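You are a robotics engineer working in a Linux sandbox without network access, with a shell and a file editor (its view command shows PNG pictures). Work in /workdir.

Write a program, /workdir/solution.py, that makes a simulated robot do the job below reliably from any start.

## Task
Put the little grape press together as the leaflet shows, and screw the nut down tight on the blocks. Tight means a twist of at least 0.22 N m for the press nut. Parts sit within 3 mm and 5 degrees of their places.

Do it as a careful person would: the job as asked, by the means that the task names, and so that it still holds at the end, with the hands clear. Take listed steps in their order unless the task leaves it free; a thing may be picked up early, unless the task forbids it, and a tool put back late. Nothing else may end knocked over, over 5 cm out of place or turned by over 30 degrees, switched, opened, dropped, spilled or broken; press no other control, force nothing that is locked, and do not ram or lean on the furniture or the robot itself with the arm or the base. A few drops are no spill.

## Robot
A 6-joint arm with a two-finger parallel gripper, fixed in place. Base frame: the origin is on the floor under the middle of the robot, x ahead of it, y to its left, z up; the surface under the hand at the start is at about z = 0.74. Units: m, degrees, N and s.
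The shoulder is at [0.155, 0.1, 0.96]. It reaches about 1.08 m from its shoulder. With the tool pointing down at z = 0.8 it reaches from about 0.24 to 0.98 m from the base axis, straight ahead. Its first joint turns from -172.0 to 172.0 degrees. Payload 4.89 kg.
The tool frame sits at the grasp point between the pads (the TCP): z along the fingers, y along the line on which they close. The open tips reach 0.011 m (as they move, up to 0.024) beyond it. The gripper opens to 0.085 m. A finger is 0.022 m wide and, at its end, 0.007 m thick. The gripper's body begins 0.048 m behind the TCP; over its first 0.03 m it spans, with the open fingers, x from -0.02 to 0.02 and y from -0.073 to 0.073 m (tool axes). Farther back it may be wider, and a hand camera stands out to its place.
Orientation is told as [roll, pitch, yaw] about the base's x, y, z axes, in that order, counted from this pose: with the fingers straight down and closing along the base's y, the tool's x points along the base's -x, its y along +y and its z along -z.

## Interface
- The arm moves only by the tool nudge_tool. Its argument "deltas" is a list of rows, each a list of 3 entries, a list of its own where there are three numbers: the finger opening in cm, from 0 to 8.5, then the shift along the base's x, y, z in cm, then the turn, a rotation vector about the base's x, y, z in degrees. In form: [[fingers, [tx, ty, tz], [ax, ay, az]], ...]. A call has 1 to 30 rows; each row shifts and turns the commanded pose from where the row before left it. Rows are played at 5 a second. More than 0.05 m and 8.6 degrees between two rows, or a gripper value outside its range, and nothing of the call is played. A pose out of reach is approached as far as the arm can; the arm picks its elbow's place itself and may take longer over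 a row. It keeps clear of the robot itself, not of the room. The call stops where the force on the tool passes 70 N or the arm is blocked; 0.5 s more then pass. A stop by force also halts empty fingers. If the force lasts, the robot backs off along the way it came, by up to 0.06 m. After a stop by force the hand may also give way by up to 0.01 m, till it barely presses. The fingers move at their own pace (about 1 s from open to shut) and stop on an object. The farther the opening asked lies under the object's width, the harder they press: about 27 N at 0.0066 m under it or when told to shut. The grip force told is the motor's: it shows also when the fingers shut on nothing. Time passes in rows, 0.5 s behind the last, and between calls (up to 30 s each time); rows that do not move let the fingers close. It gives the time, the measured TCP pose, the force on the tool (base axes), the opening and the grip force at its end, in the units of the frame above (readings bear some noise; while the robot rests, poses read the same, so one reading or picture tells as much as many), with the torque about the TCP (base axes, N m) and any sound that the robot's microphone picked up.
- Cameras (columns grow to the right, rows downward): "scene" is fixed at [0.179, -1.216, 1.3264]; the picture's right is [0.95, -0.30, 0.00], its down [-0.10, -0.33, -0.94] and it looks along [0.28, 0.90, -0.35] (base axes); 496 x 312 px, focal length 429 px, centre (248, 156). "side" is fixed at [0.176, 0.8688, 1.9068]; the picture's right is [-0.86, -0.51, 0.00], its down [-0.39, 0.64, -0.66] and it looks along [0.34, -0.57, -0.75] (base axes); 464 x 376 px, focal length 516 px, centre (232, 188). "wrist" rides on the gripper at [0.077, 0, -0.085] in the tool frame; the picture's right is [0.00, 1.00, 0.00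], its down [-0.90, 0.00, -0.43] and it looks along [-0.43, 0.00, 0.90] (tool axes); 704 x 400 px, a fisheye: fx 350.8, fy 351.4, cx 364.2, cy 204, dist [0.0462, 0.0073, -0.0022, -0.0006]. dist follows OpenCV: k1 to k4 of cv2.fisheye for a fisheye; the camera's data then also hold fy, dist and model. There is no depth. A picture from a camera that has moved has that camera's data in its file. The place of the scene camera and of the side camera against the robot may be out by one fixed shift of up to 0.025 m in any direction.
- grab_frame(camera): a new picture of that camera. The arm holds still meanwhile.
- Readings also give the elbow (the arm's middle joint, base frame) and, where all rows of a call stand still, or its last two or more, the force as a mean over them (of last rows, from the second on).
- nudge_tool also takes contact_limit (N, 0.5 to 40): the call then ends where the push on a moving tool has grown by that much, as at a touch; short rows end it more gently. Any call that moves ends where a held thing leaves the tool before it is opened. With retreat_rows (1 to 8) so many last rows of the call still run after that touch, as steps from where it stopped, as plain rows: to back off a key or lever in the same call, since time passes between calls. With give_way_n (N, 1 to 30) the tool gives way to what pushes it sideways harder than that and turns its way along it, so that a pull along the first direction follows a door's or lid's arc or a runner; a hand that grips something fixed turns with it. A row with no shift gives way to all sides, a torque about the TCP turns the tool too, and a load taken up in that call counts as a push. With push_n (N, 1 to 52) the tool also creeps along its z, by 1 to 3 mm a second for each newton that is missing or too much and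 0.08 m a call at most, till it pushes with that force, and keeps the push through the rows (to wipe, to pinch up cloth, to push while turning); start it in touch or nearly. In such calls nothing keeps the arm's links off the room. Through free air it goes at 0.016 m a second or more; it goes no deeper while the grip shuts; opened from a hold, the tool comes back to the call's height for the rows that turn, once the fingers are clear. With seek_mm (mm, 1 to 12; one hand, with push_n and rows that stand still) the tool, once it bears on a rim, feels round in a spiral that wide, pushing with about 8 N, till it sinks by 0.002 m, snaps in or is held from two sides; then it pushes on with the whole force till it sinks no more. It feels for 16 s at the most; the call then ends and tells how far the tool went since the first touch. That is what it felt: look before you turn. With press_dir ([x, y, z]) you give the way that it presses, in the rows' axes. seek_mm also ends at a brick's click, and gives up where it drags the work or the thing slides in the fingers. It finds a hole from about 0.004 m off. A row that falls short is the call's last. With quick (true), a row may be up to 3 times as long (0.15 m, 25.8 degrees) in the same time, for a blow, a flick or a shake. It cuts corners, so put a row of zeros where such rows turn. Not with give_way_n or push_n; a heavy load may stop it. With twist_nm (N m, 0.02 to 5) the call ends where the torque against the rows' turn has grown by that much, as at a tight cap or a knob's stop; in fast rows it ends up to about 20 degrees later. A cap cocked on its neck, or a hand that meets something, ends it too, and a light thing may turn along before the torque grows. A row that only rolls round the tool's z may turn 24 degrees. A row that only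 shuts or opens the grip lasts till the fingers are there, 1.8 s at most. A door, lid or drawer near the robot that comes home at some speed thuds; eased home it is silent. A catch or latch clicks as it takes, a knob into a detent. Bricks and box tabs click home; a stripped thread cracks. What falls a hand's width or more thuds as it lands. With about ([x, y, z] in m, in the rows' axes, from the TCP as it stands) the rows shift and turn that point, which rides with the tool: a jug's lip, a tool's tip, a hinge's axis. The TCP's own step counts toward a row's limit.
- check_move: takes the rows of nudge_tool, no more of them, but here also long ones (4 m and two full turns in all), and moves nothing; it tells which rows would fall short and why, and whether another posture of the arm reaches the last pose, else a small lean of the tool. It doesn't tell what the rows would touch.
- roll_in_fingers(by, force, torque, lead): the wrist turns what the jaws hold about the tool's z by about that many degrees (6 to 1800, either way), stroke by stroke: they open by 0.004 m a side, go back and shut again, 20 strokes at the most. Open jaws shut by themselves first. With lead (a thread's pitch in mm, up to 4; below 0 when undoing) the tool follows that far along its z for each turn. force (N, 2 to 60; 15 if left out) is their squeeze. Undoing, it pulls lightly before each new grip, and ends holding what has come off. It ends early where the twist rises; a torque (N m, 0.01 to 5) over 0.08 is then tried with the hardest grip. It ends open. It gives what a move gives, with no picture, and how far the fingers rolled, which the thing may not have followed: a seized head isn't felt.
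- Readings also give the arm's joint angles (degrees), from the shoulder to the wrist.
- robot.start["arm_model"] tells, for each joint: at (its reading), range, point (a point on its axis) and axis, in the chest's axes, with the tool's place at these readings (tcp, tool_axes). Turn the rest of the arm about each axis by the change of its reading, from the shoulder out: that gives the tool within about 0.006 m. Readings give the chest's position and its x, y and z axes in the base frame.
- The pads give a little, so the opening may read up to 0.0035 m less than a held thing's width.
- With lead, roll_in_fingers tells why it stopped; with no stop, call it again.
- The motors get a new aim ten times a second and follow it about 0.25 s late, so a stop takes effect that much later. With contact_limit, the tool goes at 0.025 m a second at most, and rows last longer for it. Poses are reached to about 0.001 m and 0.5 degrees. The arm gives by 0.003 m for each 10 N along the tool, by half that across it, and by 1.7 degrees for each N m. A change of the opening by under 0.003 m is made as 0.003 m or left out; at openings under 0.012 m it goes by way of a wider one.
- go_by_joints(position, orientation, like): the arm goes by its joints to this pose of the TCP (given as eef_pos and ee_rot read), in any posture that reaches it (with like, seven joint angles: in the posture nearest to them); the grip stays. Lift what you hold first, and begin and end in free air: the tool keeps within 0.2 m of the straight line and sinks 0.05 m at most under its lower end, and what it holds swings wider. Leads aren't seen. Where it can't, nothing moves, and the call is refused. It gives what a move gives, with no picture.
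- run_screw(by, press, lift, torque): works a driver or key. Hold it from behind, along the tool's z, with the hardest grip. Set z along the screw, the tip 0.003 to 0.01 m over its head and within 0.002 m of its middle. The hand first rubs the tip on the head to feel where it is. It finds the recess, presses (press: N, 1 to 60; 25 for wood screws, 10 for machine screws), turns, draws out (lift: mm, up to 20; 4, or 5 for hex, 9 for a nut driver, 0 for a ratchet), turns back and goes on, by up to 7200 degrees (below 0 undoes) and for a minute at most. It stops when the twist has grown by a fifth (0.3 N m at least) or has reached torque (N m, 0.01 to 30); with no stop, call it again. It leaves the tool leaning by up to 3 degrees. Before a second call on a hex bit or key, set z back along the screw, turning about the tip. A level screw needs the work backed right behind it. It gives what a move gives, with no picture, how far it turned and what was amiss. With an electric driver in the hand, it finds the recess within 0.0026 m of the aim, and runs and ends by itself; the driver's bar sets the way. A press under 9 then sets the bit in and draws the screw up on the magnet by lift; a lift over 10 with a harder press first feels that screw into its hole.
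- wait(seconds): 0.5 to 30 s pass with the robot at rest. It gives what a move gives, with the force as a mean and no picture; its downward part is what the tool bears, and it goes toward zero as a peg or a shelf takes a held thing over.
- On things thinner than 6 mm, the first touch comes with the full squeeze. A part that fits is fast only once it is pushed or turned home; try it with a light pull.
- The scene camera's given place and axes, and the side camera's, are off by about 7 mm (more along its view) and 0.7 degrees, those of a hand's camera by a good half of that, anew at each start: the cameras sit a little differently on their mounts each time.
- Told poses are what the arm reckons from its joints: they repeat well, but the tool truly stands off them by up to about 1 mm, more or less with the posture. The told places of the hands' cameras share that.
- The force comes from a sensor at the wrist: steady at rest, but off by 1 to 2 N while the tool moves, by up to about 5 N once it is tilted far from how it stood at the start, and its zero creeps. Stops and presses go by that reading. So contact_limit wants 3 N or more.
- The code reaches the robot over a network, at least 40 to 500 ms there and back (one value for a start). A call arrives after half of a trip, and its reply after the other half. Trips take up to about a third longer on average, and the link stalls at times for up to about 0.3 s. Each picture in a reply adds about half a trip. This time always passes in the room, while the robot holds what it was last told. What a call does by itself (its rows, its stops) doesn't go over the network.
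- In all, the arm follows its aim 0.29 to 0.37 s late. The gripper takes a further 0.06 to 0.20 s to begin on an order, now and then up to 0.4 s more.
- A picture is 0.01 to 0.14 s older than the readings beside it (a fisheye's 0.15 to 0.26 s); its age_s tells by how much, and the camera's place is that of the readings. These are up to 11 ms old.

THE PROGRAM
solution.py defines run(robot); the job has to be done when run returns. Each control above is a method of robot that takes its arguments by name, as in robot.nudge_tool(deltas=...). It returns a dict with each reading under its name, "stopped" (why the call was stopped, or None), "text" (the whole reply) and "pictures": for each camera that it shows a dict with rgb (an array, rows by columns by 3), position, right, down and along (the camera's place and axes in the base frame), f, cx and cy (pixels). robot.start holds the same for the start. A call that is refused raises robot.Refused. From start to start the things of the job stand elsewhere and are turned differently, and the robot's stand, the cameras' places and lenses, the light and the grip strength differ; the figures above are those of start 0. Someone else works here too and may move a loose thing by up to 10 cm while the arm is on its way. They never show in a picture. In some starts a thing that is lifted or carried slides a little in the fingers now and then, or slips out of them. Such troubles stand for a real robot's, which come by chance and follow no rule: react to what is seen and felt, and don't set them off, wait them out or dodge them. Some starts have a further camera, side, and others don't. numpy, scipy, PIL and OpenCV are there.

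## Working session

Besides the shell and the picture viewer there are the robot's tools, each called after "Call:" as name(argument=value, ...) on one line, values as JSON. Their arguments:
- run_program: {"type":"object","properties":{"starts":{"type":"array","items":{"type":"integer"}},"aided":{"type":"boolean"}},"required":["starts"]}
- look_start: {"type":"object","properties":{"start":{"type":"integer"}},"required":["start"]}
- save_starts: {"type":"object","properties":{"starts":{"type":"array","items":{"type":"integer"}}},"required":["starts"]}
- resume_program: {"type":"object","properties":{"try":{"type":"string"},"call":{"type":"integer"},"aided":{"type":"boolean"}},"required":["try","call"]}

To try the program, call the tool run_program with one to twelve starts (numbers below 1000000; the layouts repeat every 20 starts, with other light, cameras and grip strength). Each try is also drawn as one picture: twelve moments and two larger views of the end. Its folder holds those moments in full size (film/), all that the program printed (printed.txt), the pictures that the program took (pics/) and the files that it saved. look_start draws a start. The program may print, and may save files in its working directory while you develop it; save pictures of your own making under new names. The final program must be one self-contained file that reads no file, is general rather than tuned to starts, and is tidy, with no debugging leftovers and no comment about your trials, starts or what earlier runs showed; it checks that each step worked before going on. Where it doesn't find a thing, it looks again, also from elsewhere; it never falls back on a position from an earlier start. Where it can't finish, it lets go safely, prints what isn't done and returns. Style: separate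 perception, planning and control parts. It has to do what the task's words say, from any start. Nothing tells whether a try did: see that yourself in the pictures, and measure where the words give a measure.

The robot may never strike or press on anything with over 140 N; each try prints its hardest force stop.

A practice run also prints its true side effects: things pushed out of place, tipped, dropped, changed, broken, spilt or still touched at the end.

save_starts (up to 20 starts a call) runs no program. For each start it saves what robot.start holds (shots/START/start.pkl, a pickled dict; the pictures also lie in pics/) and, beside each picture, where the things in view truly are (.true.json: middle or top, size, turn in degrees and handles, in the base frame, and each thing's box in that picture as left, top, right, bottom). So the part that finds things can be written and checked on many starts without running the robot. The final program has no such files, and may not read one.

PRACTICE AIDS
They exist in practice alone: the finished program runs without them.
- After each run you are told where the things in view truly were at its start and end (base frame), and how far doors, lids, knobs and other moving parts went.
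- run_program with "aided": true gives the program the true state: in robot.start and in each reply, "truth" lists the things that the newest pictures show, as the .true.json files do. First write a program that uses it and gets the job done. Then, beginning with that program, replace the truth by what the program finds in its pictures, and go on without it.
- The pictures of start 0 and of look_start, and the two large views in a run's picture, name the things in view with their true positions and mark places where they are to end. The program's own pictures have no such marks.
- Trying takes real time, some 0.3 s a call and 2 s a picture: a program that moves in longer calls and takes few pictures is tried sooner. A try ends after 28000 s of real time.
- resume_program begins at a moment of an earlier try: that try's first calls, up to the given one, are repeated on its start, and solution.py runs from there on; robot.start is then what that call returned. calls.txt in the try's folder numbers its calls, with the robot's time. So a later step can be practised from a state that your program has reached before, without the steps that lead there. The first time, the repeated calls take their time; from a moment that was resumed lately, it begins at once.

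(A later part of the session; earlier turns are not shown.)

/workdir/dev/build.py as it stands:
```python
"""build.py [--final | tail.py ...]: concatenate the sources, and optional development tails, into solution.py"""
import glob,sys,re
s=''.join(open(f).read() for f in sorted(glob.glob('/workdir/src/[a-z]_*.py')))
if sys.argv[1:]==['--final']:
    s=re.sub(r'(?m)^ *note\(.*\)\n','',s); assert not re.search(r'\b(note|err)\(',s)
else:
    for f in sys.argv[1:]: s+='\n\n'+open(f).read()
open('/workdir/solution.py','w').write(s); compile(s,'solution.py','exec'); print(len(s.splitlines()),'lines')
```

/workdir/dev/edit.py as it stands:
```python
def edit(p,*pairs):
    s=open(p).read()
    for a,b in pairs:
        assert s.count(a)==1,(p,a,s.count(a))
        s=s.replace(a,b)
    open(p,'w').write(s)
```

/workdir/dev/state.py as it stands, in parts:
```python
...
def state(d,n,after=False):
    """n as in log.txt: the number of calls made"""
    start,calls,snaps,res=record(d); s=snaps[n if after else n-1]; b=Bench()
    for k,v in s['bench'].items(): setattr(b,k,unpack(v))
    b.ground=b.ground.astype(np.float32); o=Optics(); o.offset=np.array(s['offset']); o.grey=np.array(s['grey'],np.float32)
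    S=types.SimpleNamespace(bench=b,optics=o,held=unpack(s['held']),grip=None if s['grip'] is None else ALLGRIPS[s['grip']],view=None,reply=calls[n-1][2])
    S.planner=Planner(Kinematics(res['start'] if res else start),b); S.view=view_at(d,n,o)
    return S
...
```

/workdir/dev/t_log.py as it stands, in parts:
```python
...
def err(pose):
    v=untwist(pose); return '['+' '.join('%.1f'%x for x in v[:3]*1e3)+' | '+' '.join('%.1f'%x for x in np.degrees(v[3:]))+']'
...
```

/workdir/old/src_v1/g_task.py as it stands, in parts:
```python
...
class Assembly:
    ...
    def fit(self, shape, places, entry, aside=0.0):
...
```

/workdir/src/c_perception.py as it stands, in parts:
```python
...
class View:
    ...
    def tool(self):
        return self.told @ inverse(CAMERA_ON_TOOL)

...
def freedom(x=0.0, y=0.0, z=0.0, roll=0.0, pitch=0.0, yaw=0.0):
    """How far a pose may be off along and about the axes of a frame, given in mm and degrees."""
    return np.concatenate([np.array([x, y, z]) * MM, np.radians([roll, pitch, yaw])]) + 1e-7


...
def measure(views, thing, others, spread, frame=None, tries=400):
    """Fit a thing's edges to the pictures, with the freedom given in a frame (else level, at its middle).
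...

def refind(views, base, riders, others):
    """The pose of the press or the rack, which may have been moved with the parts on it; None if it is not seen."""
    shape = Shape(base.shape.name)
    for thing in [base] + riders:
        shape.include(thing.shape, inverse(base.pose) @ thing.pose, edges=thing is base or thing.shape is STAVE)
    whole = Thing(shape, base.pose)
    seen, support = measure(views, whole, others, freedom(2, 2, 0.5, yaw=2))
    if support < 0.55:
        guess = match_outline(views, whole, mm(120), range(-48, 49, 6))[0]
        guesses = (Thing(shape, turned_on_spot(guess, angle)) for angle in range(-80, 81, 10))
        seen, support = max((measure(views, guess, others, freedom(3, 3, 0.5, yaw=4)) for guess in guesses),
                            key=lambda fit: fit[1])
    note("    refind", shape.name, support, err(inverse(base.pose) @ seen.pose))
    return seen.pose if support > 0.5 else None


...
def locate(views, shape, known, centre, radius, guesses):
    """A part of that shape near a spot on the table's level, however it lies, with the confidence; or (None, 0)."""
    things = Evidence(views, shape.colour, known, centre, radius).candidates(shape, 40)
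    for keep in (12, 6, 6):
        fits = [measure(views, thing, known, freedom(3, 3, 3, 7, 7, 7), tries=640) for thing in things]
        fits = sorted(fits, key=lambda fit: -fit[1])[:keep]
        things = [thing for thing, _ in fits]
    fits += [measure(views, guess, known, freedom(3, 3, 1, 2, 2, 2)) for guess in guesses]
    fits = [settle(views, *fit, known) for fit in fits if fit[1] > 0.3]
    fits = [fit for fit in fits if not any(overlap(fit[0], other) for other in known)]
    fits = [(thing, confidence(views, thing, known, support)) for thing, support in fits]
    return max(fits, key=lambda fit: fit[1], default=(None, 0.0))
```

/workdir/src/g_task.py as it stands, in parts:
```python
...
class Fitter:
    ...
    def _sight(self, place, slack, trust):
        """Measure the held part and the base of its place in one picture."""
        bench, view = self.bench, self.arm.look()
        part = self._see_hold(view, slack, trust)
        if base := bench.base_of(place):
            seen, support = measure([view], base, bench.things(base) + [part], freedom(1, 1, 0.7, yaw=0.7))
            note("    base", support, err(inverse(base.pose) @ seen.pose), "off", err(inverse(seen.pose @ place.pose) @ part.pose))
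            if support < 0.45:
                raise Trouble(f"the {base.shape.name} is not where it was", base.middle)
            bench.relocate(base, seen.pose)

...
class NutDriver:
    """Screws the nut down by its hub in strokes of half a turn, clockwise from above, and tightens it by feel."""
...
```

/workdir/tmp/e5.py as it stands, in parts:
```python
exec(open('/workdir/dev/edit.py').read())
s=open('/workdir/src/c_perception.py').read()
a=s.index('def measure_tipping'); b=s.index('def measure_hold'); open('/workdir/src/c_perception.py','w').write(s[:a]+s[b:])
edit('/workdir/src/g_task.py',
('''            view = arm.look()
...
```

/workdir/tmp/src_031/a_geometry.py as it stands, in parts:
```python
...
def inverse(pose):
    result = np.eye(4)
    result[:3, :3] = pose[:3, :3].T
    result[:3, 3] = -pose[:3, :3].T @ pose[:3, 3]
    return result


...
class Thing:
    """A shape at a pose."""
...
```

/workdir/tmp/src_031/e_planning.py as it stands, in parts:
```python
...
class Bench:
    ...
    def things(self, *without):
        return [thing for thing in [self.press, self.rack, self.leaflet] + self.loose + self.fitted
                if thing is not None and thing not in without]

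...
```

```bash
cd /workdir && grep -a -v "confidence\|check " runs/031_start36/log.txt | awk '$1>=270 && $1<=500' | cut -c1-150
```

```text
271     refind press 0.775 [0.2 0.1 -0.3 | 0.0 0.0 0.1]
271     refind rack 0.93 [0.1 0.5 -0.5 | 0.0 0.0 0.1]
271     locate stave 0.806 [805.6 123.5 744.0 | 25.6 -116.8 -115.2]
271 plan stave press 0 [-6.0 0.0 80.0 | 0.0 0.0 0.0] [-64.0 11.3 45.0 | 0.0 0.0 80.0]
273   confirm stave 0.576 [0.2 -1.0 0.1 | 0.0 0.0 1.0]
275   confirm stave 0.778 [0.4 0.3 0.5 | 0.0 0.0 -0.6]
276   shut 0.0099 30.5 [0.2 0.6 -0.1 | 0.1 -0.0 0.4]
279   hold 0.87 [-0.1 0.0 0.1 | -0.0 0.0 0.0]
279     base 0.92 [0.2 0.1 0.0 | 0.0 0.0 -0.0] off [0.6 21.2 45.0 | -0.0 0.0 0.2]
281   hold 0.805 [-0.1 0.0 0.2 | -0.0 0.0 0.0]
281     base 0.96 [-0.2 0.1 -0.1 | 0.0 0.0 0.0] off [0.5 -0.2 25.0 | -0.1 -0.0 0.2]
282   touch [0.5 -0.1 0.0 | 0.0 -0.1 0.2] [0.2, 0.4, 0.8]
285   left 0.607 [-0.1 0.1 0.2 | 0.0 0.0 -0.8]
285 plan stave press 0 [1.0 0.0 80.0 | 0.0 0.0 180.0] [64.0 11.3 45.0 | 0.0 0.0 -80.0]
287   confirm stave 0.79 [-0.5 0.4 0.1 | 0.0 0.0 -0.5]
289   confirm stave 0.79 [-0.3 -0.1 -0.0 | 0.0 0.0 -0.1]
290   shut 0.0099 30.6 [-0.2 0.4 -0.3 | -0.3 0.1 0.1]
294   hold 0.931 [-0.8 0.0 -0.2 | -0.0 0.4 0.0]
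294     base 0.939 [-0.4 -0.3 0.2 | 0.0 0.0 -0.1] off [-0.7 22.1 44.7 | 0.1 -0.4 0.1]
296   hold 0.795 [-0.8 0.0 -0.1 | 0.0 0.4 0.0]
296     base 0.961 [0.1 -0.0 0.1 | 0.0 0.0 -0.0] off [0.2 -0.0 25.2 | -0.2 0.0 0.1]
297   touch [-0.4 -0.6 -0.8 | -0.2 0.1 -0.1] [0.0, 0.2, 0.5]
300   left 0.581 [0.7 0.0 0.0 | 0.0 0.0 0.4]
300 plan stave press 0 [-6.0 0.0 80.0 | 0.0 0.0 180.0] [-22.2 -61.1 45.0 | 0.0 0.0 160.0]
302   confirm stave 0.757 [0.4 -0.8 0.5 | 0.0 0.0 0.1]
304   confirm stave 0.79 [0.2 -0.4 0.5 | 0.0 0.0 -0.6]
305   shut 0.0099 31.5 [0.1 0.2 0.0 | 0.0 0.0 0.8]
308   hold 0.828 [0.1 -0.0 0.6 | 0.0 0.2 -0.0]
308     base 0.967 [0.3 0.3 0.1 | 0.0 0.0 0.0] off [0.2 21.6 44.4 | 0.1 -0.2 -0.0]
310   hold 0.766 [0.1 -0.0 0.5 | 0.0 0.2 -0.0]
310     base 0.931 [-0.0 -0.0 -0.2 | 0.0 0.0 0.0] off [-0.1 -1.2 24.8 | -0.3 -0.0 -0.0]
311   touch [0.1 -0.2 -0.2 | -0.2 -0.0 -0.2] [0.1, 0.8, 0.5]
314   left 0.726 [-0.5 0.2 0.4 | 0.0 0.0 -0.5]
314 plan stave rack 0 [-0.0 -2.6 86.5 | 46.7 46.7 -80.9] [-52.0 0.0 8.0 | 0.0 0.0 0.0]
316   confirm stave 0.786 [-1.9 -1.0 0.3 | -0.0 1.5 -0.0]
318   confirm stave 0.5 [0.1 -0.4 -1.0 | 0.0 -0.1 0.0]
319   shut 0.0361 31 [-1.0 -0.3 0.3 | -0.2 -0.2 0.0]
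322   hold 0.667 [-0.6 -0.1 0.5 | 0.0 -0.7 0.0]
322     base 0.653 [0.1 2.6 0.3 | 0.0 0.0 -1.6] off [-0.6 -5.2 42.0 | -0.6 0.1 1.7]
324   hold 0.679 [-0.6 -0.1 0.5 | 0.0 -0.7 0.1]
324     base 0.511 [0.2 0.4 0.3 | 0.0 0.0 -0.1] off [-0.6 -1.9 22.0 | -0.2 -0.2 0.4]
325   touch [-0.0 -0.5 18.3 | -0.2 -0.2 0.2] [3.6, 0.1, 0.0]
327   touch [-0.1 2.6 18.3 | 0.1 0.2 -0.2] [3.9, 0.3, -0.3]
329   touch [0.2 -2.6 18.2 | -0.1 -0.1 0.0] [3.7, -0.1, 0.0]
331   touch [0.1 4.1 18.5 | 0.0 -0.1 0.0] [3.8, -0.2, 0.1]
333   touch [-0.4 -4.0 18.2 | 0.0 -0.0 0.1] [3.4, 0.0, 0.4]
336   hold 0.702 [-1.1 -0.1 1.1 | 0.0 -1.0 0.1]
336     base 0.634 [-0.1 -0.1 -0.3 | 0.0 0.0 0.0] off [-0.5 -1.1 42.2 | -0.3 -0.0 0.1]
338   hold 0.702 [-1.0 -0.2 1.1 | 0.0 -1.0 0.1]
338     base 0.572 [-0.1 -0.2 0.0 | 0.0 0.0 0.1] off [-0.6 -0.3 22.1 | -0.1 0.4 -0.5]
339   touch [-0.1 -0.1 17.8 | 0.3 0.0 -0.2] [3.5, -0.2, 0.1]
341   touch [0.1 2.3 17.8 | -0.3 0.0 -0.1] [3.4, -0.3, 0.1]
343   touch [0.7 -2.1 17.7 | 0.1 -0.3 0.4] [3.4, 0.1, 0.4]
345   touch [-0.8 4.6 17.8 | 0.1 0.4 -0.2] [3.6, 0.3, 0.2]
347   touch [-0.5 -4.6 17.8 | -0.2 0.0 -0.1] [3.5, 0.4, 0.0]
349 TROUBLE the stave does not go into its place [0.617, 0.116, 0.84]
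352   hold 0.762 [-1.4 -0.2 1.4 | 0.1 -1.4 0.1]
352     base 0.615 [-0.3 0.1 -0.1 | 0.0 0.0 0.0] off [-0.1 -1.3 42.1 | -0.6 0.0 0.4]
354   hold 0.857 [-1.4 -0.2 1.3 | 0.1 -1.4 0.1]
354     base 0.541 [-0.2 0.3 -0.1 | 0.0 0.0 -0.2] off [-0.2 -0.8 22.9 | 0.1 0.1 0.6]
355   touch [-0.2 0.1 17.9 | 0.1 0.1 -0.0] [3.6, -0.3, -0.2]
357   touch [-0.2 1.9 17.8 | 0.1 0.1 0.1] [3.4, -0.1, -0.1]
359   touch [0.6 -2.2 17.6 | -0.2 -0.2 0.1] [3.5, -0.3, 0.2]
361   touch [0.1 4.5 17.6 | 0.2 0.1 0.1] [3.5, -0.1, -0.2]
363   touch [-0.4 -4.2 17.6 | 0.1 0.1 0.1] [3.6, 0.3, 0.0]
366   hold 0.702 [-1.4 -0.3 1.3 | 0.1 -1.7 0.1]
366     base 0.542 [-0.3 0.2 -0.1 | 0.0 0.0 0.2] off [-0.0 -1.7 42.1 | -0.4 -0.1 -0.4]
368   hold 0.679 [-1.4 -0.3 1.3 | 0.0 -1.7 0.1]
368     base 0.468 [0.0 -0.3 -0.0 | 0.0 0.0 0.0] off [-0.0 0.0 22.9 | 0.1 0.0 -0.1]
369   touch [-0.1 0.4 17.8 | 0.1 0.1 -0.2] [3.7, 0.0, 0.9]
371   touch [0.2 1.4 17.7 | -0.1 -0.2 0.1] [3.4, 0.0, 0.3]
373   touch [-0.6 -1.1 17.8 | 0.2 0.1 0.1] [3.4, 0.1, 0.0]
375   touch [-0.1 3.1 17.6 | -0.2 0.1 -0.2] [3.6, 0.2, -0.3]
377   touch [0.8 -3.8 17.7 | 0.2 -0.2 -0.2] [3.5, 0.0, 0.3]
393     refind press 0.77 [-0.2 0.2 0.2 | 0.0 0.0 0.5]
393     refind rack 0.802 [-0.3 8.1 0.2 | 0.0 0.0 -0.1]
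393     locate stave 0.715 [617.8 113.8 764.8 | 0.0 -0.0 86.0]
393 plan stave press 0 [6.0 0.0 80.0 | 0.0 0.0 0.0] [22.2 -61.1 45.0 | -0.0 -0.0 -160.0]
395   confirm stave 0.92 [-0.1 1.0 0.6 | 0.0 0.0 0.6]
397   confirm stave 0.679 [0.0 -0.2 -0.6 | 0.0 0.0 0.6]
398   shut 0.0099 30.5 [0.1 0.0 1.0 | -0.1 -0.2 -0.8]
401   hold 0.844 [0.6 -0.0 -0.2 | -0.0 -0.6 0.0]
401     base 0.895 [-0.3 -0.3 -0.3 | 0.0 0.0 -0.4] off [-1.4 21.9 46.0 | 0.0 -0.3 0.5]
403   hold 0.68 [0.6 -0.0 -0.2 | -0.0 -0.7 0.0]
403     base 0.85 [-0.0 -0.2 0.2 | 0.0 0.0 -0.2] off [-0.7 -0.6 24.7 | -0.2 0.0 0.2]
404   touch [-0.2 -0.6 0.7 | -0.2 -0.1 0.0] [-0.1, 0.8, 0.4]
407   left 0.4 [0.0 -0.2 0.2 | 0.0 0.0 -1.2]
407 TROUBLE the stave may not have stayed in its place [0.754, -0.079, 0.834]
419     refind press 0.728 [0.4 0.3 -0.3 | 0.0 0.0 0.1]
419     refind rack 0.913 [1.1 0.5 -0.2 | 0.0 0.0 -0.0]
419 plan stave None 0 [-0.0 -2.0 85.0 | -69.3 -69.3 -69.3] [596.0 -371.6 744.0 | 87.8 23.5 23.5]
422   confirm stave 0.862 [-0.2 1.0 -0.6 | 1.1 -0.1 -0.1]
424   confirm stave 0.655 [-0.3 0.3 0.4 | -0.2 -0.0 -0.8]
425   shut 0.0361 30.6 [-0.0 -0.6 -0.4 | 1.1 -0.1 0.1]
429   hold 0.655 [0.3 -0.0 -0.5 | 0.0 3.2 0.0]
431   hold 0.672 [0.2 -0.0 -0.4 | 0.0 3.1 0.0]
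432   touch [-0.2 0.0 -0.1 | 0.1 -0.1 -0.0] [-0.4, 0.6, 0.6]
435   left 0.741 [-0.9 -0.6 0.5 | 0.0 0.6 0.0]
435 plan stave rack 0 [-0.0 -2.6 56.5 | 46.7 46.7 -80.9] [-52.0 0.0 8.0 | 0.0 0.0 0.0]
437   confirm stave 0.793 [-0.5 0.2 -0.8 | 0.0 0.2 0.0]
439   confirm stave 0.571 [-0.1 -0.9 -0.9 | 0.0 0.2 0.0]
440   shut 0.0361 30.4 [-1.2 -0.4 -0.3 | 0.0 0.0 0.5]
443   hold 0.5 [-4.7 -0.0 0.5 | -0.0 -5.7 0.0]
443     base 0.93 [0.0 -0.6 -0.1 | 0.0 0.0 0.0] off [0.2 -7.4 39.1 | -5.6 -0.1 -0.2]
445   hold 0.326 [-4.8 0.0 0.5 | -0.0 -5.7 0.0]
445     base 0.911 [0.0 0.0 0.3 | 0.0 0.0 -0.1] off [-0.1 -1.0 22.2 | 0.1 0.1 -0.1]
446   touch [-0.0 0.1 13.6 | 0.1 0.1 -0.2] [3.1, 0.4, 1.1]
448   touch [0.1 1.9 13.8 | -0.2 -0.3 0.2] [3.7, 0.3, 0.0]
450   touch [-0.2 -1.8 13.2 | 0.2 0.1 -0.3] [3.5, 0.1, 0.9]
452   touch [0.1 4.1 14.1 | -0.1 -0.2 0.2] [3.9, 0.5, 0.7]
454   touch [-0.1 -3.9 -4.1 | 0.2 0.1 0.3] [3.1, 0.3, -0.1]
457   left 0.353 [2.5 0.5 -0.0 | 0.0 0.0 -0.1]
457 TROUBLE the stave may not have stayed in its place [0.609, 0.115, 0.797]
469     refind press 0.743 [-0.1 0.5 0.4 | 0.0 0.0 0.1]
469     refind rack 0.824 [1.0 0.2 -0.1 | 0.0 0.0 -0.0]
469 plan stave press 0 [1.0 0.0 80.0 | 0.0 0.0 0.0] [0.0 65.0 45.0 | 0.0 0.0 0.0]
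472   confirm stave 0.381 [1.7 6.1 0.2 | 0.0 0.0 8.1]
472 TROUBLE the stave is not where it was [0.608, 0.116, 0.797]
484     refind press 0.744 [0.1 -0.2 -0.2 | 0.0 0.0 0.1]
484     refind rack 0.832 [0.5 -0.0 -0.3 | 0.0 0.0 -0.1]
484     locate stave 0.472 [637.7 106.6 748.3 | -12.8 -6.0 87.2]
```

```bash
cd /workdir && cat > tmp/q.py <<'EOF'
exec(open('/workdir/dev/state.py').read())
import re
for f in sorted(glob.glob('/workdir/runs/03[01]_start*/log.txt'))+sorted(glob.glob('/workdir/runs/029_start3[56]/log.txt')):
    d=f.split('/')[-2]; L=open(f).read().splitlines(); rack=False; k=0
    for l in L:
        if ' plan ' in l: rack=' rack ' in l
        m=re.match(r' *(\d+) +base ([\d.]+)',l)
        if not m: continue
        k+=1
        if not (rack or float(m[2])<.8 or k%25==0): continue
        n=int(m[1]); S=state(d,n); A=state(d,n,True)
        if S.view is None or A.held is None: continue
        b=S.bench; part=Thing(A.held.shape,S.view.tool@A.held.pose)
        base=min((b.rack,b.press),key=lambda t:np.linalg.norm((t.middle-part.middle)[:2]))
        o=b.things(base)+[part]
        a=measure([S.view],base,o,freedom(1,1,.7,yaw=.7)); w=measure([S.view],base,o,freedom(5,5,.7,yaw=3),tries=1600)
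        print(d,n,base.shape.name,'%.2f %.2f'%(a[1],w[1]),err(inverse(base.pose)@a[0].pose),err(inverse(a[0].pose)@w[0].pose),flush=True)
EOF
python3 tmp/q.py 2>&1 | tail -130
```

```text
030_start29 471 press 0.88 0.89 [0.1 0.1 -0.2 | 0.0 0.0 0.1] [0.0 -0.0 -0.0 | 0.0 0.0 0.0]
030_start29 547 rack 0.98 0.99 [-0.1 -0.3 -0.0 | 0.0 0.0 0.1] [-0.4 0.2 0.1 | 0.0 0.0 0.0]
030_start29 549 rack 0.92 0.92 [-0.1 0.2 0.3 | 0.0 0.0 0.1] [-0.0 0.1 0.0 | 0.0 0.0 -0.0]
030_start30 289 press 0.93 0.93 [0.2 0.1 0.7 | 0.0 0.0 -0.1] [0.0 0.0 0.0 | 0.0 0.0 -0.0]
030_start30 318 rack 0.88 0.87 [-0.1 -1.2 0.4 | 0.0 0.0 -0.0] [0.1 -0.4 -0.2 | 0.0 0.0 -0.1]
030_start30 320 rack 0.92 0.92 [0.1 0.3 0.1 | 0.0 0.0 -0.2] [0.1 0.1 0.0 | 0.0 0.0 -0.0]
030_start30 323 rack 0.96 0.95 [-0.2 0.2 -0.1 | 0.0 0.0 0.2] [-0.1 0.1 0.0 | 0.0 0.0 0.0]
030_start30 325 rack 0.94 0.93 [0.1 -0.3 0.2 | 0.0 0.0 -0.0] [0.0 -0.1 -0.0 | 0.0 0.0 0.0]
030_start32 308 press 0.97 0.97 [-0.3 -0.0 0.0 | 0.0 0.0 0.1] [-0.0 0.0 -0.0 | 0.0 0.0 0.0]
030_start32 384 rack 0.93 0.93 [-0.0 -1.0 -0.3 | 0.0 0.0 -0.1] [-0.1 -0.1 0.2 | 0.0 0.0 -0.0]
030_start32 386 rack 0.94 0.94 [0.2 -0.0 0.2 | 0.0 0.0 0.2] [0.1 0.0 -0.0 | 0.0 0.0 0.0]
030_start32 433 rack 0.93 0.94 [-0.2 0.0 -0.1 | 0.0 0.0 -0.1] [-0.1 -0.0 0.0 | 0.0 0.0 -0.0]
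030_start32 439 rack 0.94 0.94 [0.0 0.1 0.1 | 0.0 0.0 0.0] [0.0 0.0 -0.0 | 0.0 0.0 0.0]
030_start32 441 rack 0.96 0.96 [-0.1 -0.2 0.2 | 0.0 0.0 -0.1] [-0.0 -0.0 0.0 | 0.0 0.0 -0.0]
030_start32 505 press 0.73 0.73 [0.4 0.2 0.1 | 0.0 0.0 0.1] [0.0 0.0 0.0 | 0.0 0.0 0.1]
030_start32 507 press 0.66 0.65 [-0.1 0.0 0.1 | 0.0 0.0 0.2] [0.0 0.0 0.0 | 0.0 0.0 0.1]
030_start33 249 press 0.97 0.97 [0.1 0.1 -0.1 | 0.0 0.0 -0.1] [0.0 0.0 0.0 | 0.0 0.0 -0.0]
030_start35 353 press 0.96 0.95 [-0.2 0.5 -0.4 | 0.0 0.0 -0.1] [-0.0 0.0 0.0 | 0.0 0.0 -0.0]
030_start35 768 press 0.79 0.79 [-0.1 -0.1 -0.0 | 0.0 0.0 -0.0] [-0.0 -0.0 0.0 | 0.0 0.0 -0.0]
030_start35 955 press 0.79 0.79 [-0.5 0.1 -0.3 | 0.0 0.0 0.1] [-0.0 -0.0 0.0 | 0.0 0.0 0.0]
030_start35 978 rack 0.94 0.94 [-0.4 -0.1 0.5 | 0.0 0.0 -0.1] [-0.2 -0.0 -0.0 | 0.0 0.0 -0.0]
030_start35 980 rack 0.93 0.93 [0.0 -0.3 0.1 | 0.0 0.0 -0.0] [0.0 -0.0 0.0 | 0.0 0.0 -0.0]
030_start35 996 press 0.80 0.80 [-0.0 0.0 -0.2 | 0.0 0.0 0.0] [-0.0 0.0 0.0 | 0.0 0.0 0.0]
030_start37 262 press 0.98 0.98 [-0.3 -0.0 -0.1 | 0.0 0.0 0.0] [-0.0 -0.0 0.0 | 0.0 0.0 0.0]
030_start39 373 press 0.96 0.96 [0.0 -0.1 0.2 | 0.0 0.0 -0.0] [0.0 -0.0 -0.0 | 0.0 0.0 -0.0]
030_start39 428 rack 1.00 1.00 [-0.2 -0.2 0.0 | 0.0 0.0 0.2] [-0.1 -0.0 -0.0 | 0.0 0.0 0.0]
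030_start39 430 rack 0.97 0.97 [0.1 0.2 -0.1 | 0.0 0.0 -0.2] [0.0 0.0 0.0 | 0.0 0.0 -0.0]
030_start39 484 rack 0.97 0.97 [-0.1 -0.2 0.2 | 0.0 0.0 0.0] [-0.1 -0.1 -0.1 | 0.0 0.0 -0.0]
030_start39 486 rack 0.99 0.99 [0.2 0.4 0.0 | 0.0 0.0 0.0] [0.0 0.1 0.1 | 0.0 0.0 0.0]
030_start39 489 rack 0.99 0.99 [-0.1 -0.3 -0.2 | 0.0 0.0 0.1] [-0.0 -0.0 -0.0 | 0.0 0.0 0.0]
030_start39 491 rack 0.99 0.99 [0.0 0.4 0.1 | 0.0 0.0 -0.0] [0.1 0.1 0.1 | 0.0 0.0 0.0]
030_start39 496 rack 1.00 0.99 [0.1 -0.4 -0.0 | 0.0 0.0 0.1] [-0.0 -0.1 -0.1 | 0.0 0.0 -0.0]
030_start39 498 rack 0.98 0.98 [0.1 0.3 -0.2 | 0.0 0.0 -0.1] [0.0 0.0 0.0 | 0.0 0.0 -0.0]
030_start39 501 rack 0.97 0.98 [0.3 -0.2 -0.0 | 0.0 0.0 0.1] [0.0 -0.0 -0.0 | 0.0 0.0 -0.0]
030_start39 503 rack 0.99 0.99 [-0.1 0.1 0.1 | 0.0 0.0 0.0] [-0.0 0.0 0.0 | 0.0 0.0 0.0]
031_start21 274 press 0.92 0.91 [-0.2 -0.2 -0.3 | 0.0 0.0 0.2] [-0.0 -0.0 0.0 | 0.0 0.0 0.0]
031_start21 342 press 0.72 0.71 [0.2 -0.2 0.3 | 0.0 0.0 -0.1] [-0.0 -0.0 0.0 | 0.0 0.0 -0.1]
031_start21 344 press 0.77 0.77 [-0.2 0.0 0.3 | 0.0 0.0 0.1] [0.0 -0.0 -0.0 | 0.0 0.0 0.1]
031_start24 236 rack 0.92 0.92 [-0.0 -0.0 0.2 | 0.0 0.0 0.1] [-0.0 -0.0 -0.0 | 0.0 0.0 0.0]
031_start24 238 rack 0.93 0.93 [0.2 -0.1 -0.1 | 0.0 0.0 -0.0] [0.1 0.0 0.0 | 0.0 0.0 0.0]
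031_start24 311 rack 0.86 0.86 [-0.4 -0.6 -0.1 | 0.0 0.0 -0.1] [-0.1 0.0 -0.0 | 0.0 0.0 -0.0]
031_start24 333 rack 0.94 0.94 [0.1 0.1 0.3 | 0.0 0.0 0.0] [0.0 0.0 0.0 | 0.0 0.0 -0.0]
031_start24 335 rack 0.95 0.94 [0.0 -0.1 0.2 | 0.0 0.0 0.0] [0.0 0.0 0.0 | 0.0 0.0 -0.0]
031_start24 435 press 0.65 0.67 [-0.0 -0.0 -0.0 | 0.0 0.0 -0.0] [0.0 -0.0 -0.0 | 0.0 0.0 -0.8]
031_start24 437 press 0.70 0.70 [-0.1 -0.2 0.2 | 0.0 0.0 -0.1] [0.0 0.0 -0.1 | 0.0 0.0 -0.6]
031_start26 226 press 0.93 0.93 [-0.1 0.0 -0.2 | 0.0 0.0 0.0] [-0.0 0.0 -0.0 | 0.0 0.0 0.0]
031_start35 379 press 0.98 0.97 [-0.1 0.6 -0.4 | 0.0 0.0 0.3] [-0.0 0.0 0.0 | 0.0 0.0 0.0]
031_start35 443 rack 0.97 0.97 [0.3 -0.4 -0.1 | 0.0 0.0 0.1] [0.2 -0.0 0.0 | 0.0 0.0 0.0]
031_start35 445 rack 0.96 0.96 [0.2 -0.1 0.1 | 0.0 0.0 -0.0] [0.1 -0.0 0.0 | 0.0 0.0 -0.0]
031_start36 308 press 0.97 0.96 [0.3 0.3 0.1 | 0.0 0.0 0.0] [0.0 0.0 -0.0 | 0.0 0.0 0.0]
031_start36 322 rack 0.65 0.89 [0.1 2.6 0.3 | 0.0 0.0 -1.6] [-1.8 8.4 -0.3 | 0.0 0.0 0.1]
031_start36 324 rack 0.51 0.91 [0.2 0.4 0.3 | 0.0 0.0 -0.1] [-0.6 8.1 -0.2 | 0.0 0.0 0.2]
031_start36 336 rack 0.63 0.72 [-0.1 -0.1 -0.3 | 0.0 0.0 0.0] [-0.6 8.0 -0.1 | 0.0 0.0 0.0]
031_start36 338 rack 0.57 0.89 [-0.1 -0.2 0.0 | 0.0 0.0 0.1] [-1.8 8.1 0.2 | 0.0 0.0 0.0]
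031_start36 352 rack 0.62 0.89 [-0.3 0.1 -0.1 | 0.0 0.0 0.0] [-2.2 8.0 0.3 | 0.0 0.0 0.0]
031_start36 354 rack 0.54 0.88 [-0.2 0.3 -0.1 | 0.0 0.0 -0.2] [-0.3 7.9 0.4 | 0.0 0.0 0.1]
031_start36 366 rack 0.54 0.85 [-0.3 0.2 -0.1 | 0.0 0.0 0.2] [-1.7 8.0 -0.1 | 0.0 0.0 0.0]
031_start36 368 rack 0.47 0.87 [0.0 -0.3 -0.0 | 0.0 0.0 0.0] [-0.4 8.0 0.1 | 0.0 0.0 0.0]
031_start36 443 rack 0.93 0.93 [0.0 -0.6 -0.1 | 0.0 0.0 0.0] [0.0 -0.0 0.1 | 0.0 0.0 -0.0]
031_start36 445 rack 0.91 0.91 [0.0 0.0 0.3 | 0.0 0.0 -0.1] [-1.1 0.0 -0.0 | 0.0 0.0 -0.0]
031_start36 636 press 0.79 0.79 [0.1 -0.1 0.1 | 0.0 0.0 -0.0] [-0.0 -0.0 -0.0 | 0.0 0.0 -0.1]
031_start38 213 press 0.97 0.97 [0.4 -0.1 -0.5 | 0.0 0.0 -0.0] [0.0 0.0 -0.0 | 0.0 0.0 -0.0]
031_start39 328 rack 0.95 0.95 [-0.4 -0.3 0.3 | 0.0 0.0 0.1] [-0.1 -0.0 -0.0 | 0.0 0.0 -0.0]
031_start39 330 rack 0.93 0.93 [0.2 0.0 -0.2 | 0.0 0.0 -0.0] [0.0 0.0 0.0 | 0.0 0.0 0.0]
031_start39 342 press 0.95 0.95 [0.1 -0.0 0.0 | 0.0 0.0 0.1] [0.0 -0.0 -0.0 | 0.0 0.0 0.0]
031_start39 421 rack 0.99 0.99 [-0.4 0.0 0.1 | 0.0 0.0 0.0] [-0.1 0.0 0.0 | 0.0 0.0 0.0]
031_start39 423 rack 0.95 0.95 [-0.2 -0.0 0.5 | 0.0 0.0 -0.0] [-0.0 0.0 0.0 | 0.0 0.0 -0.0]
031_start39 474 press 0.70 0.70 [0.3 -0.1 -0.1 | 0.0 0.0 -0.0] [0.0 0.0 0.0 | 0.0 0.0 -0.0]
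031_start39 476 press 0.74 0.72 [0.1 -0.1 -0.0 | 0.0 0.0 -0.4] [0.0 0.0 0.0 | 0.0 0.0 -2.3]
029_start35 213 press 0.98 0.98 [-0.6 -0.3 -0.4 | 0.0 0.0 -0.0] [-0.0 -0.0 0.0 | 0.0 0.0 -0.0]
029_start35 285 press 0.77 0.78 [0.0 -0.1 0.0 | 0.0 0.0 0.1] [0.0 0.0 0.0 | 0.0 0.0 0.1]
029_start36 214 press 0.96 0.96 [-0.3 -0.1 0.2 | 0.0 0.0 0.1] [-0.0 -0.0 0.0 | 0.0 0.0 0.0]
029_start36 283 press 0.78 0.78 [-0.1 0.1 0.4 | 0.0 0.0 -0.1] [0.0 -0.0 -0.1 | 0.0 0.0 -0.0]
```

```bash
cd /workdir && cat > tmp/e.py <<'EOF'
exec(open('/workdir/dev/edit.py').read())
edit('/workdir/src/c_perception.py',
('''def refind(views''','''def measure_base(view, base, others):
    """Measure the press or the rack, with its support. It is likeliest where it was, but may have been nudged."""
    still = measure([view], base, others, freedom(1, 1, 0.7, yaw=0.7))
    nudged = measure([view], base, others, freedom(5, 5, 0.7, yaw=3), tries=1600) if still[1] < 0.85 else still
    return nudged if nudged[1] > still[1] + 0.08 else still


def refind(views'''),
('''    """A part of that shape near a spot on the table's level, however it lies, with the confidence; or (None, 0)."""
''','''    """A part of that shape near a spot on the table's level, however it lies, with the confidence; or (None, 0).

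    The guesses are tried as well. They have no evidence of colour behind them, so their edges have to fit clearly.
    """
'''),
('''    fits += [measure(views, guess, known, freedom(3, 3, 1, 2, 2, 2)) for guess in guesses]
''','''    guessed = (measure(views, guess, known, freedom(3, 3, 1, 2, 2, 2)) for guess in guesses)
    fits += [fit for fit in guessed if fit[1] > 0.56]
'''))
edit('/workdir/src/g_task.py',
('''measure([view], base, bench.things(base) + [part], freedom(1, 1, 0.7, yaw=0.7))''','''measure_base(view, base, bench.things(base) + [part])'''))
EOF
python3 tmp/e.py && awk 'length>120 && !/note\(/' src/*.py; cat dev/resume.py; cat dev/tr.sh; cat dev/sum.py
```

```text
"""resume.py RUN CALL: writes tmp/t_resume.py with the program's state after that call of a recorded try"""
import sys,pickle,numpy as np
def plain(x):
    if isinstance(x,dict): return {k:plain(v) for k,v in x.items()}
    if isinstance(x,(list,)): return [plain(v) for v in x]
    if isinstance(x,tuple): return tuple(plain(v) for v in x)
    return x.tolist() if isinstance(x,(np.ndarray,np.generic)) else x
def write(snap,start):
    snap=dict(snap,start={k:start[k] for k in ('arm_model','chest position','chest axes','eef_pos','ee_rot')})
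    open('/workdir/tmp/t_resume.py','w').write('_RESUME='+repr(plain(snap))+'\n')
if __name__=='__main__':
    d,n=sys.argv[1],int(sys.argv[2]); snaps,res=pickle.load(open(f'/workdir/runs/{d}/snap.pkl','rb'))
    write(snaps[n],res['start'] if res else pickle.load(open(f'/workdir/runs/{d}/rec.pkl','rb'))[0])
#!/bin/bash
# tr.sh RUN [before] [after]: the log round each trouble
grep -v 'confidence\|  base \|  turn \|  run ' /workdir/runs/$1/log.txt | grep -B${2:-6} -A${3:-6} TROUBLE | cut -c1-150
"""sum.py RUN...: the weakest numbers of each kind"""
import sys,re,collections
for d in sys.argv[1:]:
    L=open(f'/workdir/runs/{d}/log.txt').read().splitlines(); m=collections.defaultdict(list); ev=[]
    for l in L:
        w=l.split()
        if len(w)<3: continue
        k=w[1]
        if k in('hold','base','left'): m[k].append((float(w[2]),w[0]))
        if k=='confirm': v=float(re.search(r' ([\d.e-]+) \[',l).group(1)); m[k]+= [(v,w[0])] if v>.1 else []
        if k=='refind': m[k].append((float(w[3]),w[0]))
        if k=='nut': m[k].append((float(w[3]),w[0]))
        if k=='calibrated': m['cal'].append((float(w[3]),w[0]))
        if k in('seek','TROUBLE'): ev.append(k[:4]+w[0])
        if k=='!!' and "['" in l: ev.append('heard'+w[0])
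    t=[l for l in L if ' turn ' in l]
    print(d,' '.join('%s %.2f@%s'%(k,*min(v)) for k,v in m.items()),'|',' '.join(ev),'| Nm',t and t[-1].split()[3],L[-1][4:])
```

```bash
cd /workdir && cat > tmp/t_noscrew.py <<'EOF'
NutDriver.screw_down=lambda self:None
EOF
python3 dev/resume.py 031_start35 472 && python3 dev/build.py dev/t_log.py tmp/t_resume.py tmp/t_noscrew.py && sed -n 470,474p runs/031_start35/calls.txt
```

```text
2428 lines
470 1467.5 s nudge_tool
471 1470.3 s nudge_tool
472 1472.1 s nudge_tool
473 1474.0 s nudge_tool
474 1478.2 s nudge_tool
```

Call:
resume_program(try="031_start35", call=472)

```text
start 35: the program ran to its end; ended at 1939 s after 164 calls; force stops 0; side effects: none; picture: runs/032_start35/film.png
truly, at the start (base frame, m): grape press middle [0.736, -0.001, 0.827], turned -101.0 degrees; half board middle [0.619, -0.232, 0.758], turned -85.0 degrees; half board middle [0.56, -0.455, 0.758], turned 93.0 degrees; notched block middle [0.914, -0.177, 0.759], turned 166.0 degrees; notched block middle [0.81, -0.212, 0.759], turned -134.0 degrees; notched block middle [0.711, -0.222, 0.759], turned -10.0 degrees; notched block middle [0.752, -0.377, 0.759], turned -23.0 degrees; oak stave middle [0.646, 0.329, 0.798], turned -87.0 degrees; oak stave middle [0.649, 0.277, 0.798], turned -87.0 degrees; oak stave middle [0.652, 0.225, 0.798], turned -87.0 degrees; oak stave middle [0.691, 0.331, 0.798], turned -87.0 degrees; oak stave middle [0.694, 0.279, 0.798], turned -87.0 degrees; oak stave middle [0.697, 0.227, 0.798], turned -87.0 degrees; oak stave middle [0.736, 0.333, 0.798], turned -87.0 degrees; oak stave middle [0.739, 0.281, 0.798], turned -87.0 degrees; oak stave middle [0.742, 0.229, 0.798],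 turned -87.0 degrees
truly, at the end (base frame, m): grape press middle [0.736, -0.001, 0.827], turned -101.0 degrees; half board middle [0.78, -0.01, 0.803], turned -101.0 degrees; half board middle [0.719, 0.001, 0.803], turned 79.0 degrees; notched block middle [0.776, -0.01, 0.866], turned 80.0 degrees; notched block middle [0.754, 0.024, 0.834], turned 170.0 degrees; notched block middle [0.744, -0.032, 0.834], turned -10.0 degrees; notched block middle [0.721, 0.001, 0.866], turned -101.0 degrees; oak stave middle [0.813, -0.016, 0.835], turned 80.0 degrees; oak stave middle [0.748, -0.069, 0.835], turned 179.0 degrees; oak stave middle [0.806, 0.028, 0.835], turned -61.0 degrees; oak stave middle [0.685, -0.014, 0.835], turned -81.0 degrees; oak stave middle [0.772, 0.056, 0.835], turned -21.0 degrees; oak stave middle [0.707, -0.053, 0.835], turned -40.0 degrees; oak stave middle [0.693, 0.029, 0.835], turned -120.0 degrees; oak stave middle [0.79, -0.054, 0.835], turned -141.0 degrees; oak stave middle [0.727, 0.057, 0.835], turned 19.0 degrees
Trouble: no stave can be taken to its place.
Trouble: the stave has slid in the fingers and needs a new grip.
Trouble: the stave may not have stayed in its place.
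The press is together and its nut is tight.
```

```bash
cd /workdir && grep -a -v "confidence\|check " runs/032_start35/log.txt | cut -c1-150 | head -70
```

```text
  0 TROUBLE no stave can be taken to its place None
 41     refind press 0.703 [0.3 -0.3 0.2 | 0.0 0.0 0.4]
 41     locate stave 0 None
 52     refind rack 0.898 [-0.2 0.2 -0.5 | 0.0 0.0 0.1]
 52     locate stave 0.743 [652.0 219.1 765.0 | -71.9 67.5 71.9]
 52 plan stave None 0 [-3.0 0.0 88.0 | -0.0 -90.0 -0.0] [550.7 -419.0 756.6 | 46.7 80.9 -46.7]
 55   confirm stave 0.81 [0.2 0.1 -0.5 | 0.5 -0.0 0.0]
 57   confirm stave 0.737 [-0.2 0.6 0.1 | -0.5 0.0 -0.0]
 58   shut 0.0099 44 [-0.6 1.5 -0.1 | 0.0 -0.2 -0.5]
 62   hold 0.9 [-0.3 -0.1 0.0 | -0.0 -0.0 -0.1]
 64   hold 0.867 [-0.3 -0.1 0.0 | -0.0 -0.0 -0.1]
 65   touch [-0.8 -0.3 0.1 | -0.2 0.2 -0.1] [-1.3, 0.4, 0.1]
 68   left 0.824 [0.2 0.4 0.8 | 0.1 0.0 -0.0]
 68 plan stave rack 0 [4.2 0.0 50.8 | -68.9 -0.0 166.3] [-52.0 45.0 8.0 | 0.0 0.0 0.0]
 70   confirm stave 0.884 [0.0 0.2 -2.0 | 0.2 0.0 0.0]
 72   confirm stave 0.66 [-0.9 -0.1 0.2 | -0.1 0.0 -0.0]
 73   shut 0.0099 44.4 [-1.0 0.4 -1.3 | 0.1 0.1 -0.3]
 77   hold 0.561 [-3.4 0.1 -0.7 | -0.0 -12.3 0.0]
 77     base 0.946 [-0.0 -0.3 0.1 | 0.0 0.0 0.0] off [-12.8 0.5 42.2 | 0.2 12.6 0.0]
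 77 TROUBLE the stave has slid in the fingers and needs a new grip [0.652, 0.223, 0.838]
 80   hold 0.485 [-3.3 0.1 -0.6 | -0.0 -12.4 0.1]
 80     base 0.957 [0.0 -0.1 -0.1 | 0.0 0.0 -0.0] off [-1.7 0.5 42.4 | 0.1 0.2 0.1]
 82   hold 0.485 [-3.3 0.1 -0.6 | -0.1 -12.4 0.1]
 82     base 0.952 [-0.1 -0.2 0.1 | 0.0 0.0 0.0] off [-1.5 0.6 22.5 | 0.1 0.2 0.0]
 83   touch [-0.4 -0.5 -0.8 | -0.4 0.1 -0.0] [1.7, 0.3, -1.0]
 86   left 0.371 [3.5 -0.3 0.3 | 0.0 0.0 1.4]
 86 TROUBLE the stave may not have stayed in its place [0.649, 0.275, 0.797]
 98     refind rack 0.882 [0.2 0.4 -0.7 | 0.0 0.0 -0.0]
 98     locate stave 0.74 [648.0 296.7 845.7 | 123.8 130.7 0.0]
 98 plan stave press 0 [-1.0 0.0 80.0 | 0.0 0.0 180.0] [0.0 65.0 45.0 | 0.0 0.0 0.0]
100   confirm stave 0.812 [0.3 0.1 0.2 | 0.0 0.0 1.2]
102   confirm stave 0.802 [-0.8 0.2 0.5 | -0.0 -0.0 -1.0]
103   shut 0.0099 44.2 [-1.3 0.4 -0.4 | 0.0 0.0 0.9]
106   hold 0.81 [-1.4 -0.0 -0.4 | 0.0 0.0 -0.0]
106     base 0.891 [0.1 0.3 0.4 | 0.0 0.0 -0.1] off [0.1 21.6 44.0 | -0.1 -0.0 0.1]
108   hold 0.841 [-1.4 -0.0 -0.4 | 0.0 0.1 -0.0]
108     base 0.87 [0.1 -0.1 0.0 | 0.0 0.0 -0.0] off [-0.4 0.3 24.6 | -0.1 -0.1 0.1]
109   touch [-0.6 0.2 -0.4 | -0.1 0.0 0.1] [-1.2, 1.2, 0.3]
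112   left 0.623 [0.5 -0.4 0.0 | 0.0 0.0 -1.3]
123     refind press 0.706 [-0.3 0.0 -0.4 | 0.0 0.0 0.1]
123 plan hoop press 0 [70.3 -0.0 11.5 | 0.0 0.0 90.0] [0.0 0.0 129.5 | 0.0 0.0 0.0]
126   confirm hoop 0.872 [0.1 2.0 0.5 | 0.0 0.0 0.0]
128   confirm hoop 0.801 [-0.2 0.2 0.6 | 0.0 0.0 0.0]
129   shut 0.0168 44.4 [-0.1 0.1 -0.9 | -0.2 -0.2 0.1]
132   hold 0.819 [-0.0 -0.3 -0.9 | -0.3 0.3 0.0]
132     base 0.958 [0.0 -0.2 -0.0 | 0.0 0.0 0.0] off [1.1 0.4 40.1 | -0.7 0.2 -0.0]
134   hold 0.797 [-0.0 -0.4 -1.0 | -0.3 0.3 0.0]
134     base 0.951 [0.0 0.2 0.2 | 0.0 0.0 -0.0] off [0.4 0.3 20.0 | 0.1 0.1 -0.0]
135   touch [0.5 0.8 5.9 | 0.1 0.2 -0.1] [-1.3, 0.5, -2.2]
138   left 0.845 [1.0 0.3 0.4 | 0.0 0.0 0.0]
138 plan nut press 0 [0.0 0.0 13.0 | 0.0 0.0 0.0] [0.0 0.0 152.0 | 0.0 0.0 90.0]
140   confirm nut 0.91 [0.9 -0.6 0.4 | 0.0 0.0 3.8]
142   confirm nut 0.775 [-0.0 0.1 0.3 | 0.0 0.0 0.1]
143   shut 0.0307 43.9 [0.1 0.1 -0.5 | 0.0 0.0 -0.0]
146   hold 0.806 [0.1 -0.0 -0.6 | -0.0 0.1 -0.0]
146     base 0.777 [0.1 0.1 0.1 | 0.0 0.0 0.2] off [-0.2 0.1 45.9 | 0.1 0.0 -0.1]
148   hold 0.769 [0.1 -0.0 -0.7 | -0.0 0.1 -0.0]
148     base 0.787 [-0.1 0.1 0.2 | 0.0 0.0 0.1] off [0.1 0.1 25.7 | 0.0 -0.0 -0.2]
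149   touch [-0.2 0.2 3.9 | 0.1 -0.0 0.3] [-0.6, 0.5, -2.2]
152   left 0.734 [0.0 0.1 2.7 | 0.0 0.0 -0.3]
163     refind press 0.588 [-0.1 -0.3 -0.4 | 0.0 0.0 -0.3]
164 cpu 96.4 rss 332
```

```bash
cd /workdir && python3 dev/build.py --final && awk 'length>120' solution.py; python3 -m pyflakes solution.py 2>&1 | head; python3 - <<'EOF'
import ast,re,collections
s=open('/workdir/solution.py').read(); t=ast.parse(s)
names=collections.Counter(re.findall(r'[A-Za-z_]\w*',s))
defs=set()
for n in ast.walk(t):
    if isinstance(n,(ast.FunctionDef,ast.ClassDef)): defs.add(n.name)
    if isinstance(n,ast.Name) and isinstance(n.ctx,ast.Store): defs.add(n.id)
    if isinstance(n,ast.Attribute) and isinstance(n.ctx,ast.Store): defs.add(n.attr)
print('used once:',[d for d in defs if names[d]==1])
for f in ast.walk(t):
    if isinstance(f,ast.FunctionDef):
        st={n.id for n in ast.walk(f) if isinstance(n,ast.Name) and isinstance(n.ctx,ast.Store)}|{a.arg for a in f.args.args}
        ld={n.id for n in ast.walk(f) if isinstance(n,ast.Name) and isinstance(n.ctx,ast.Load)}
        u=st-ld-{'_','self'}
        if u: print(f.name,u)
print(re.findall(r'.*(?:truth|open\(|pickle|trial|debug|start \d).*',s))
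EOF
cp solution.py tmp/final_a.py
```

```text
2347 lines
python3.13: No module named pyflakes
used once: []
['    def _open(self):']
```

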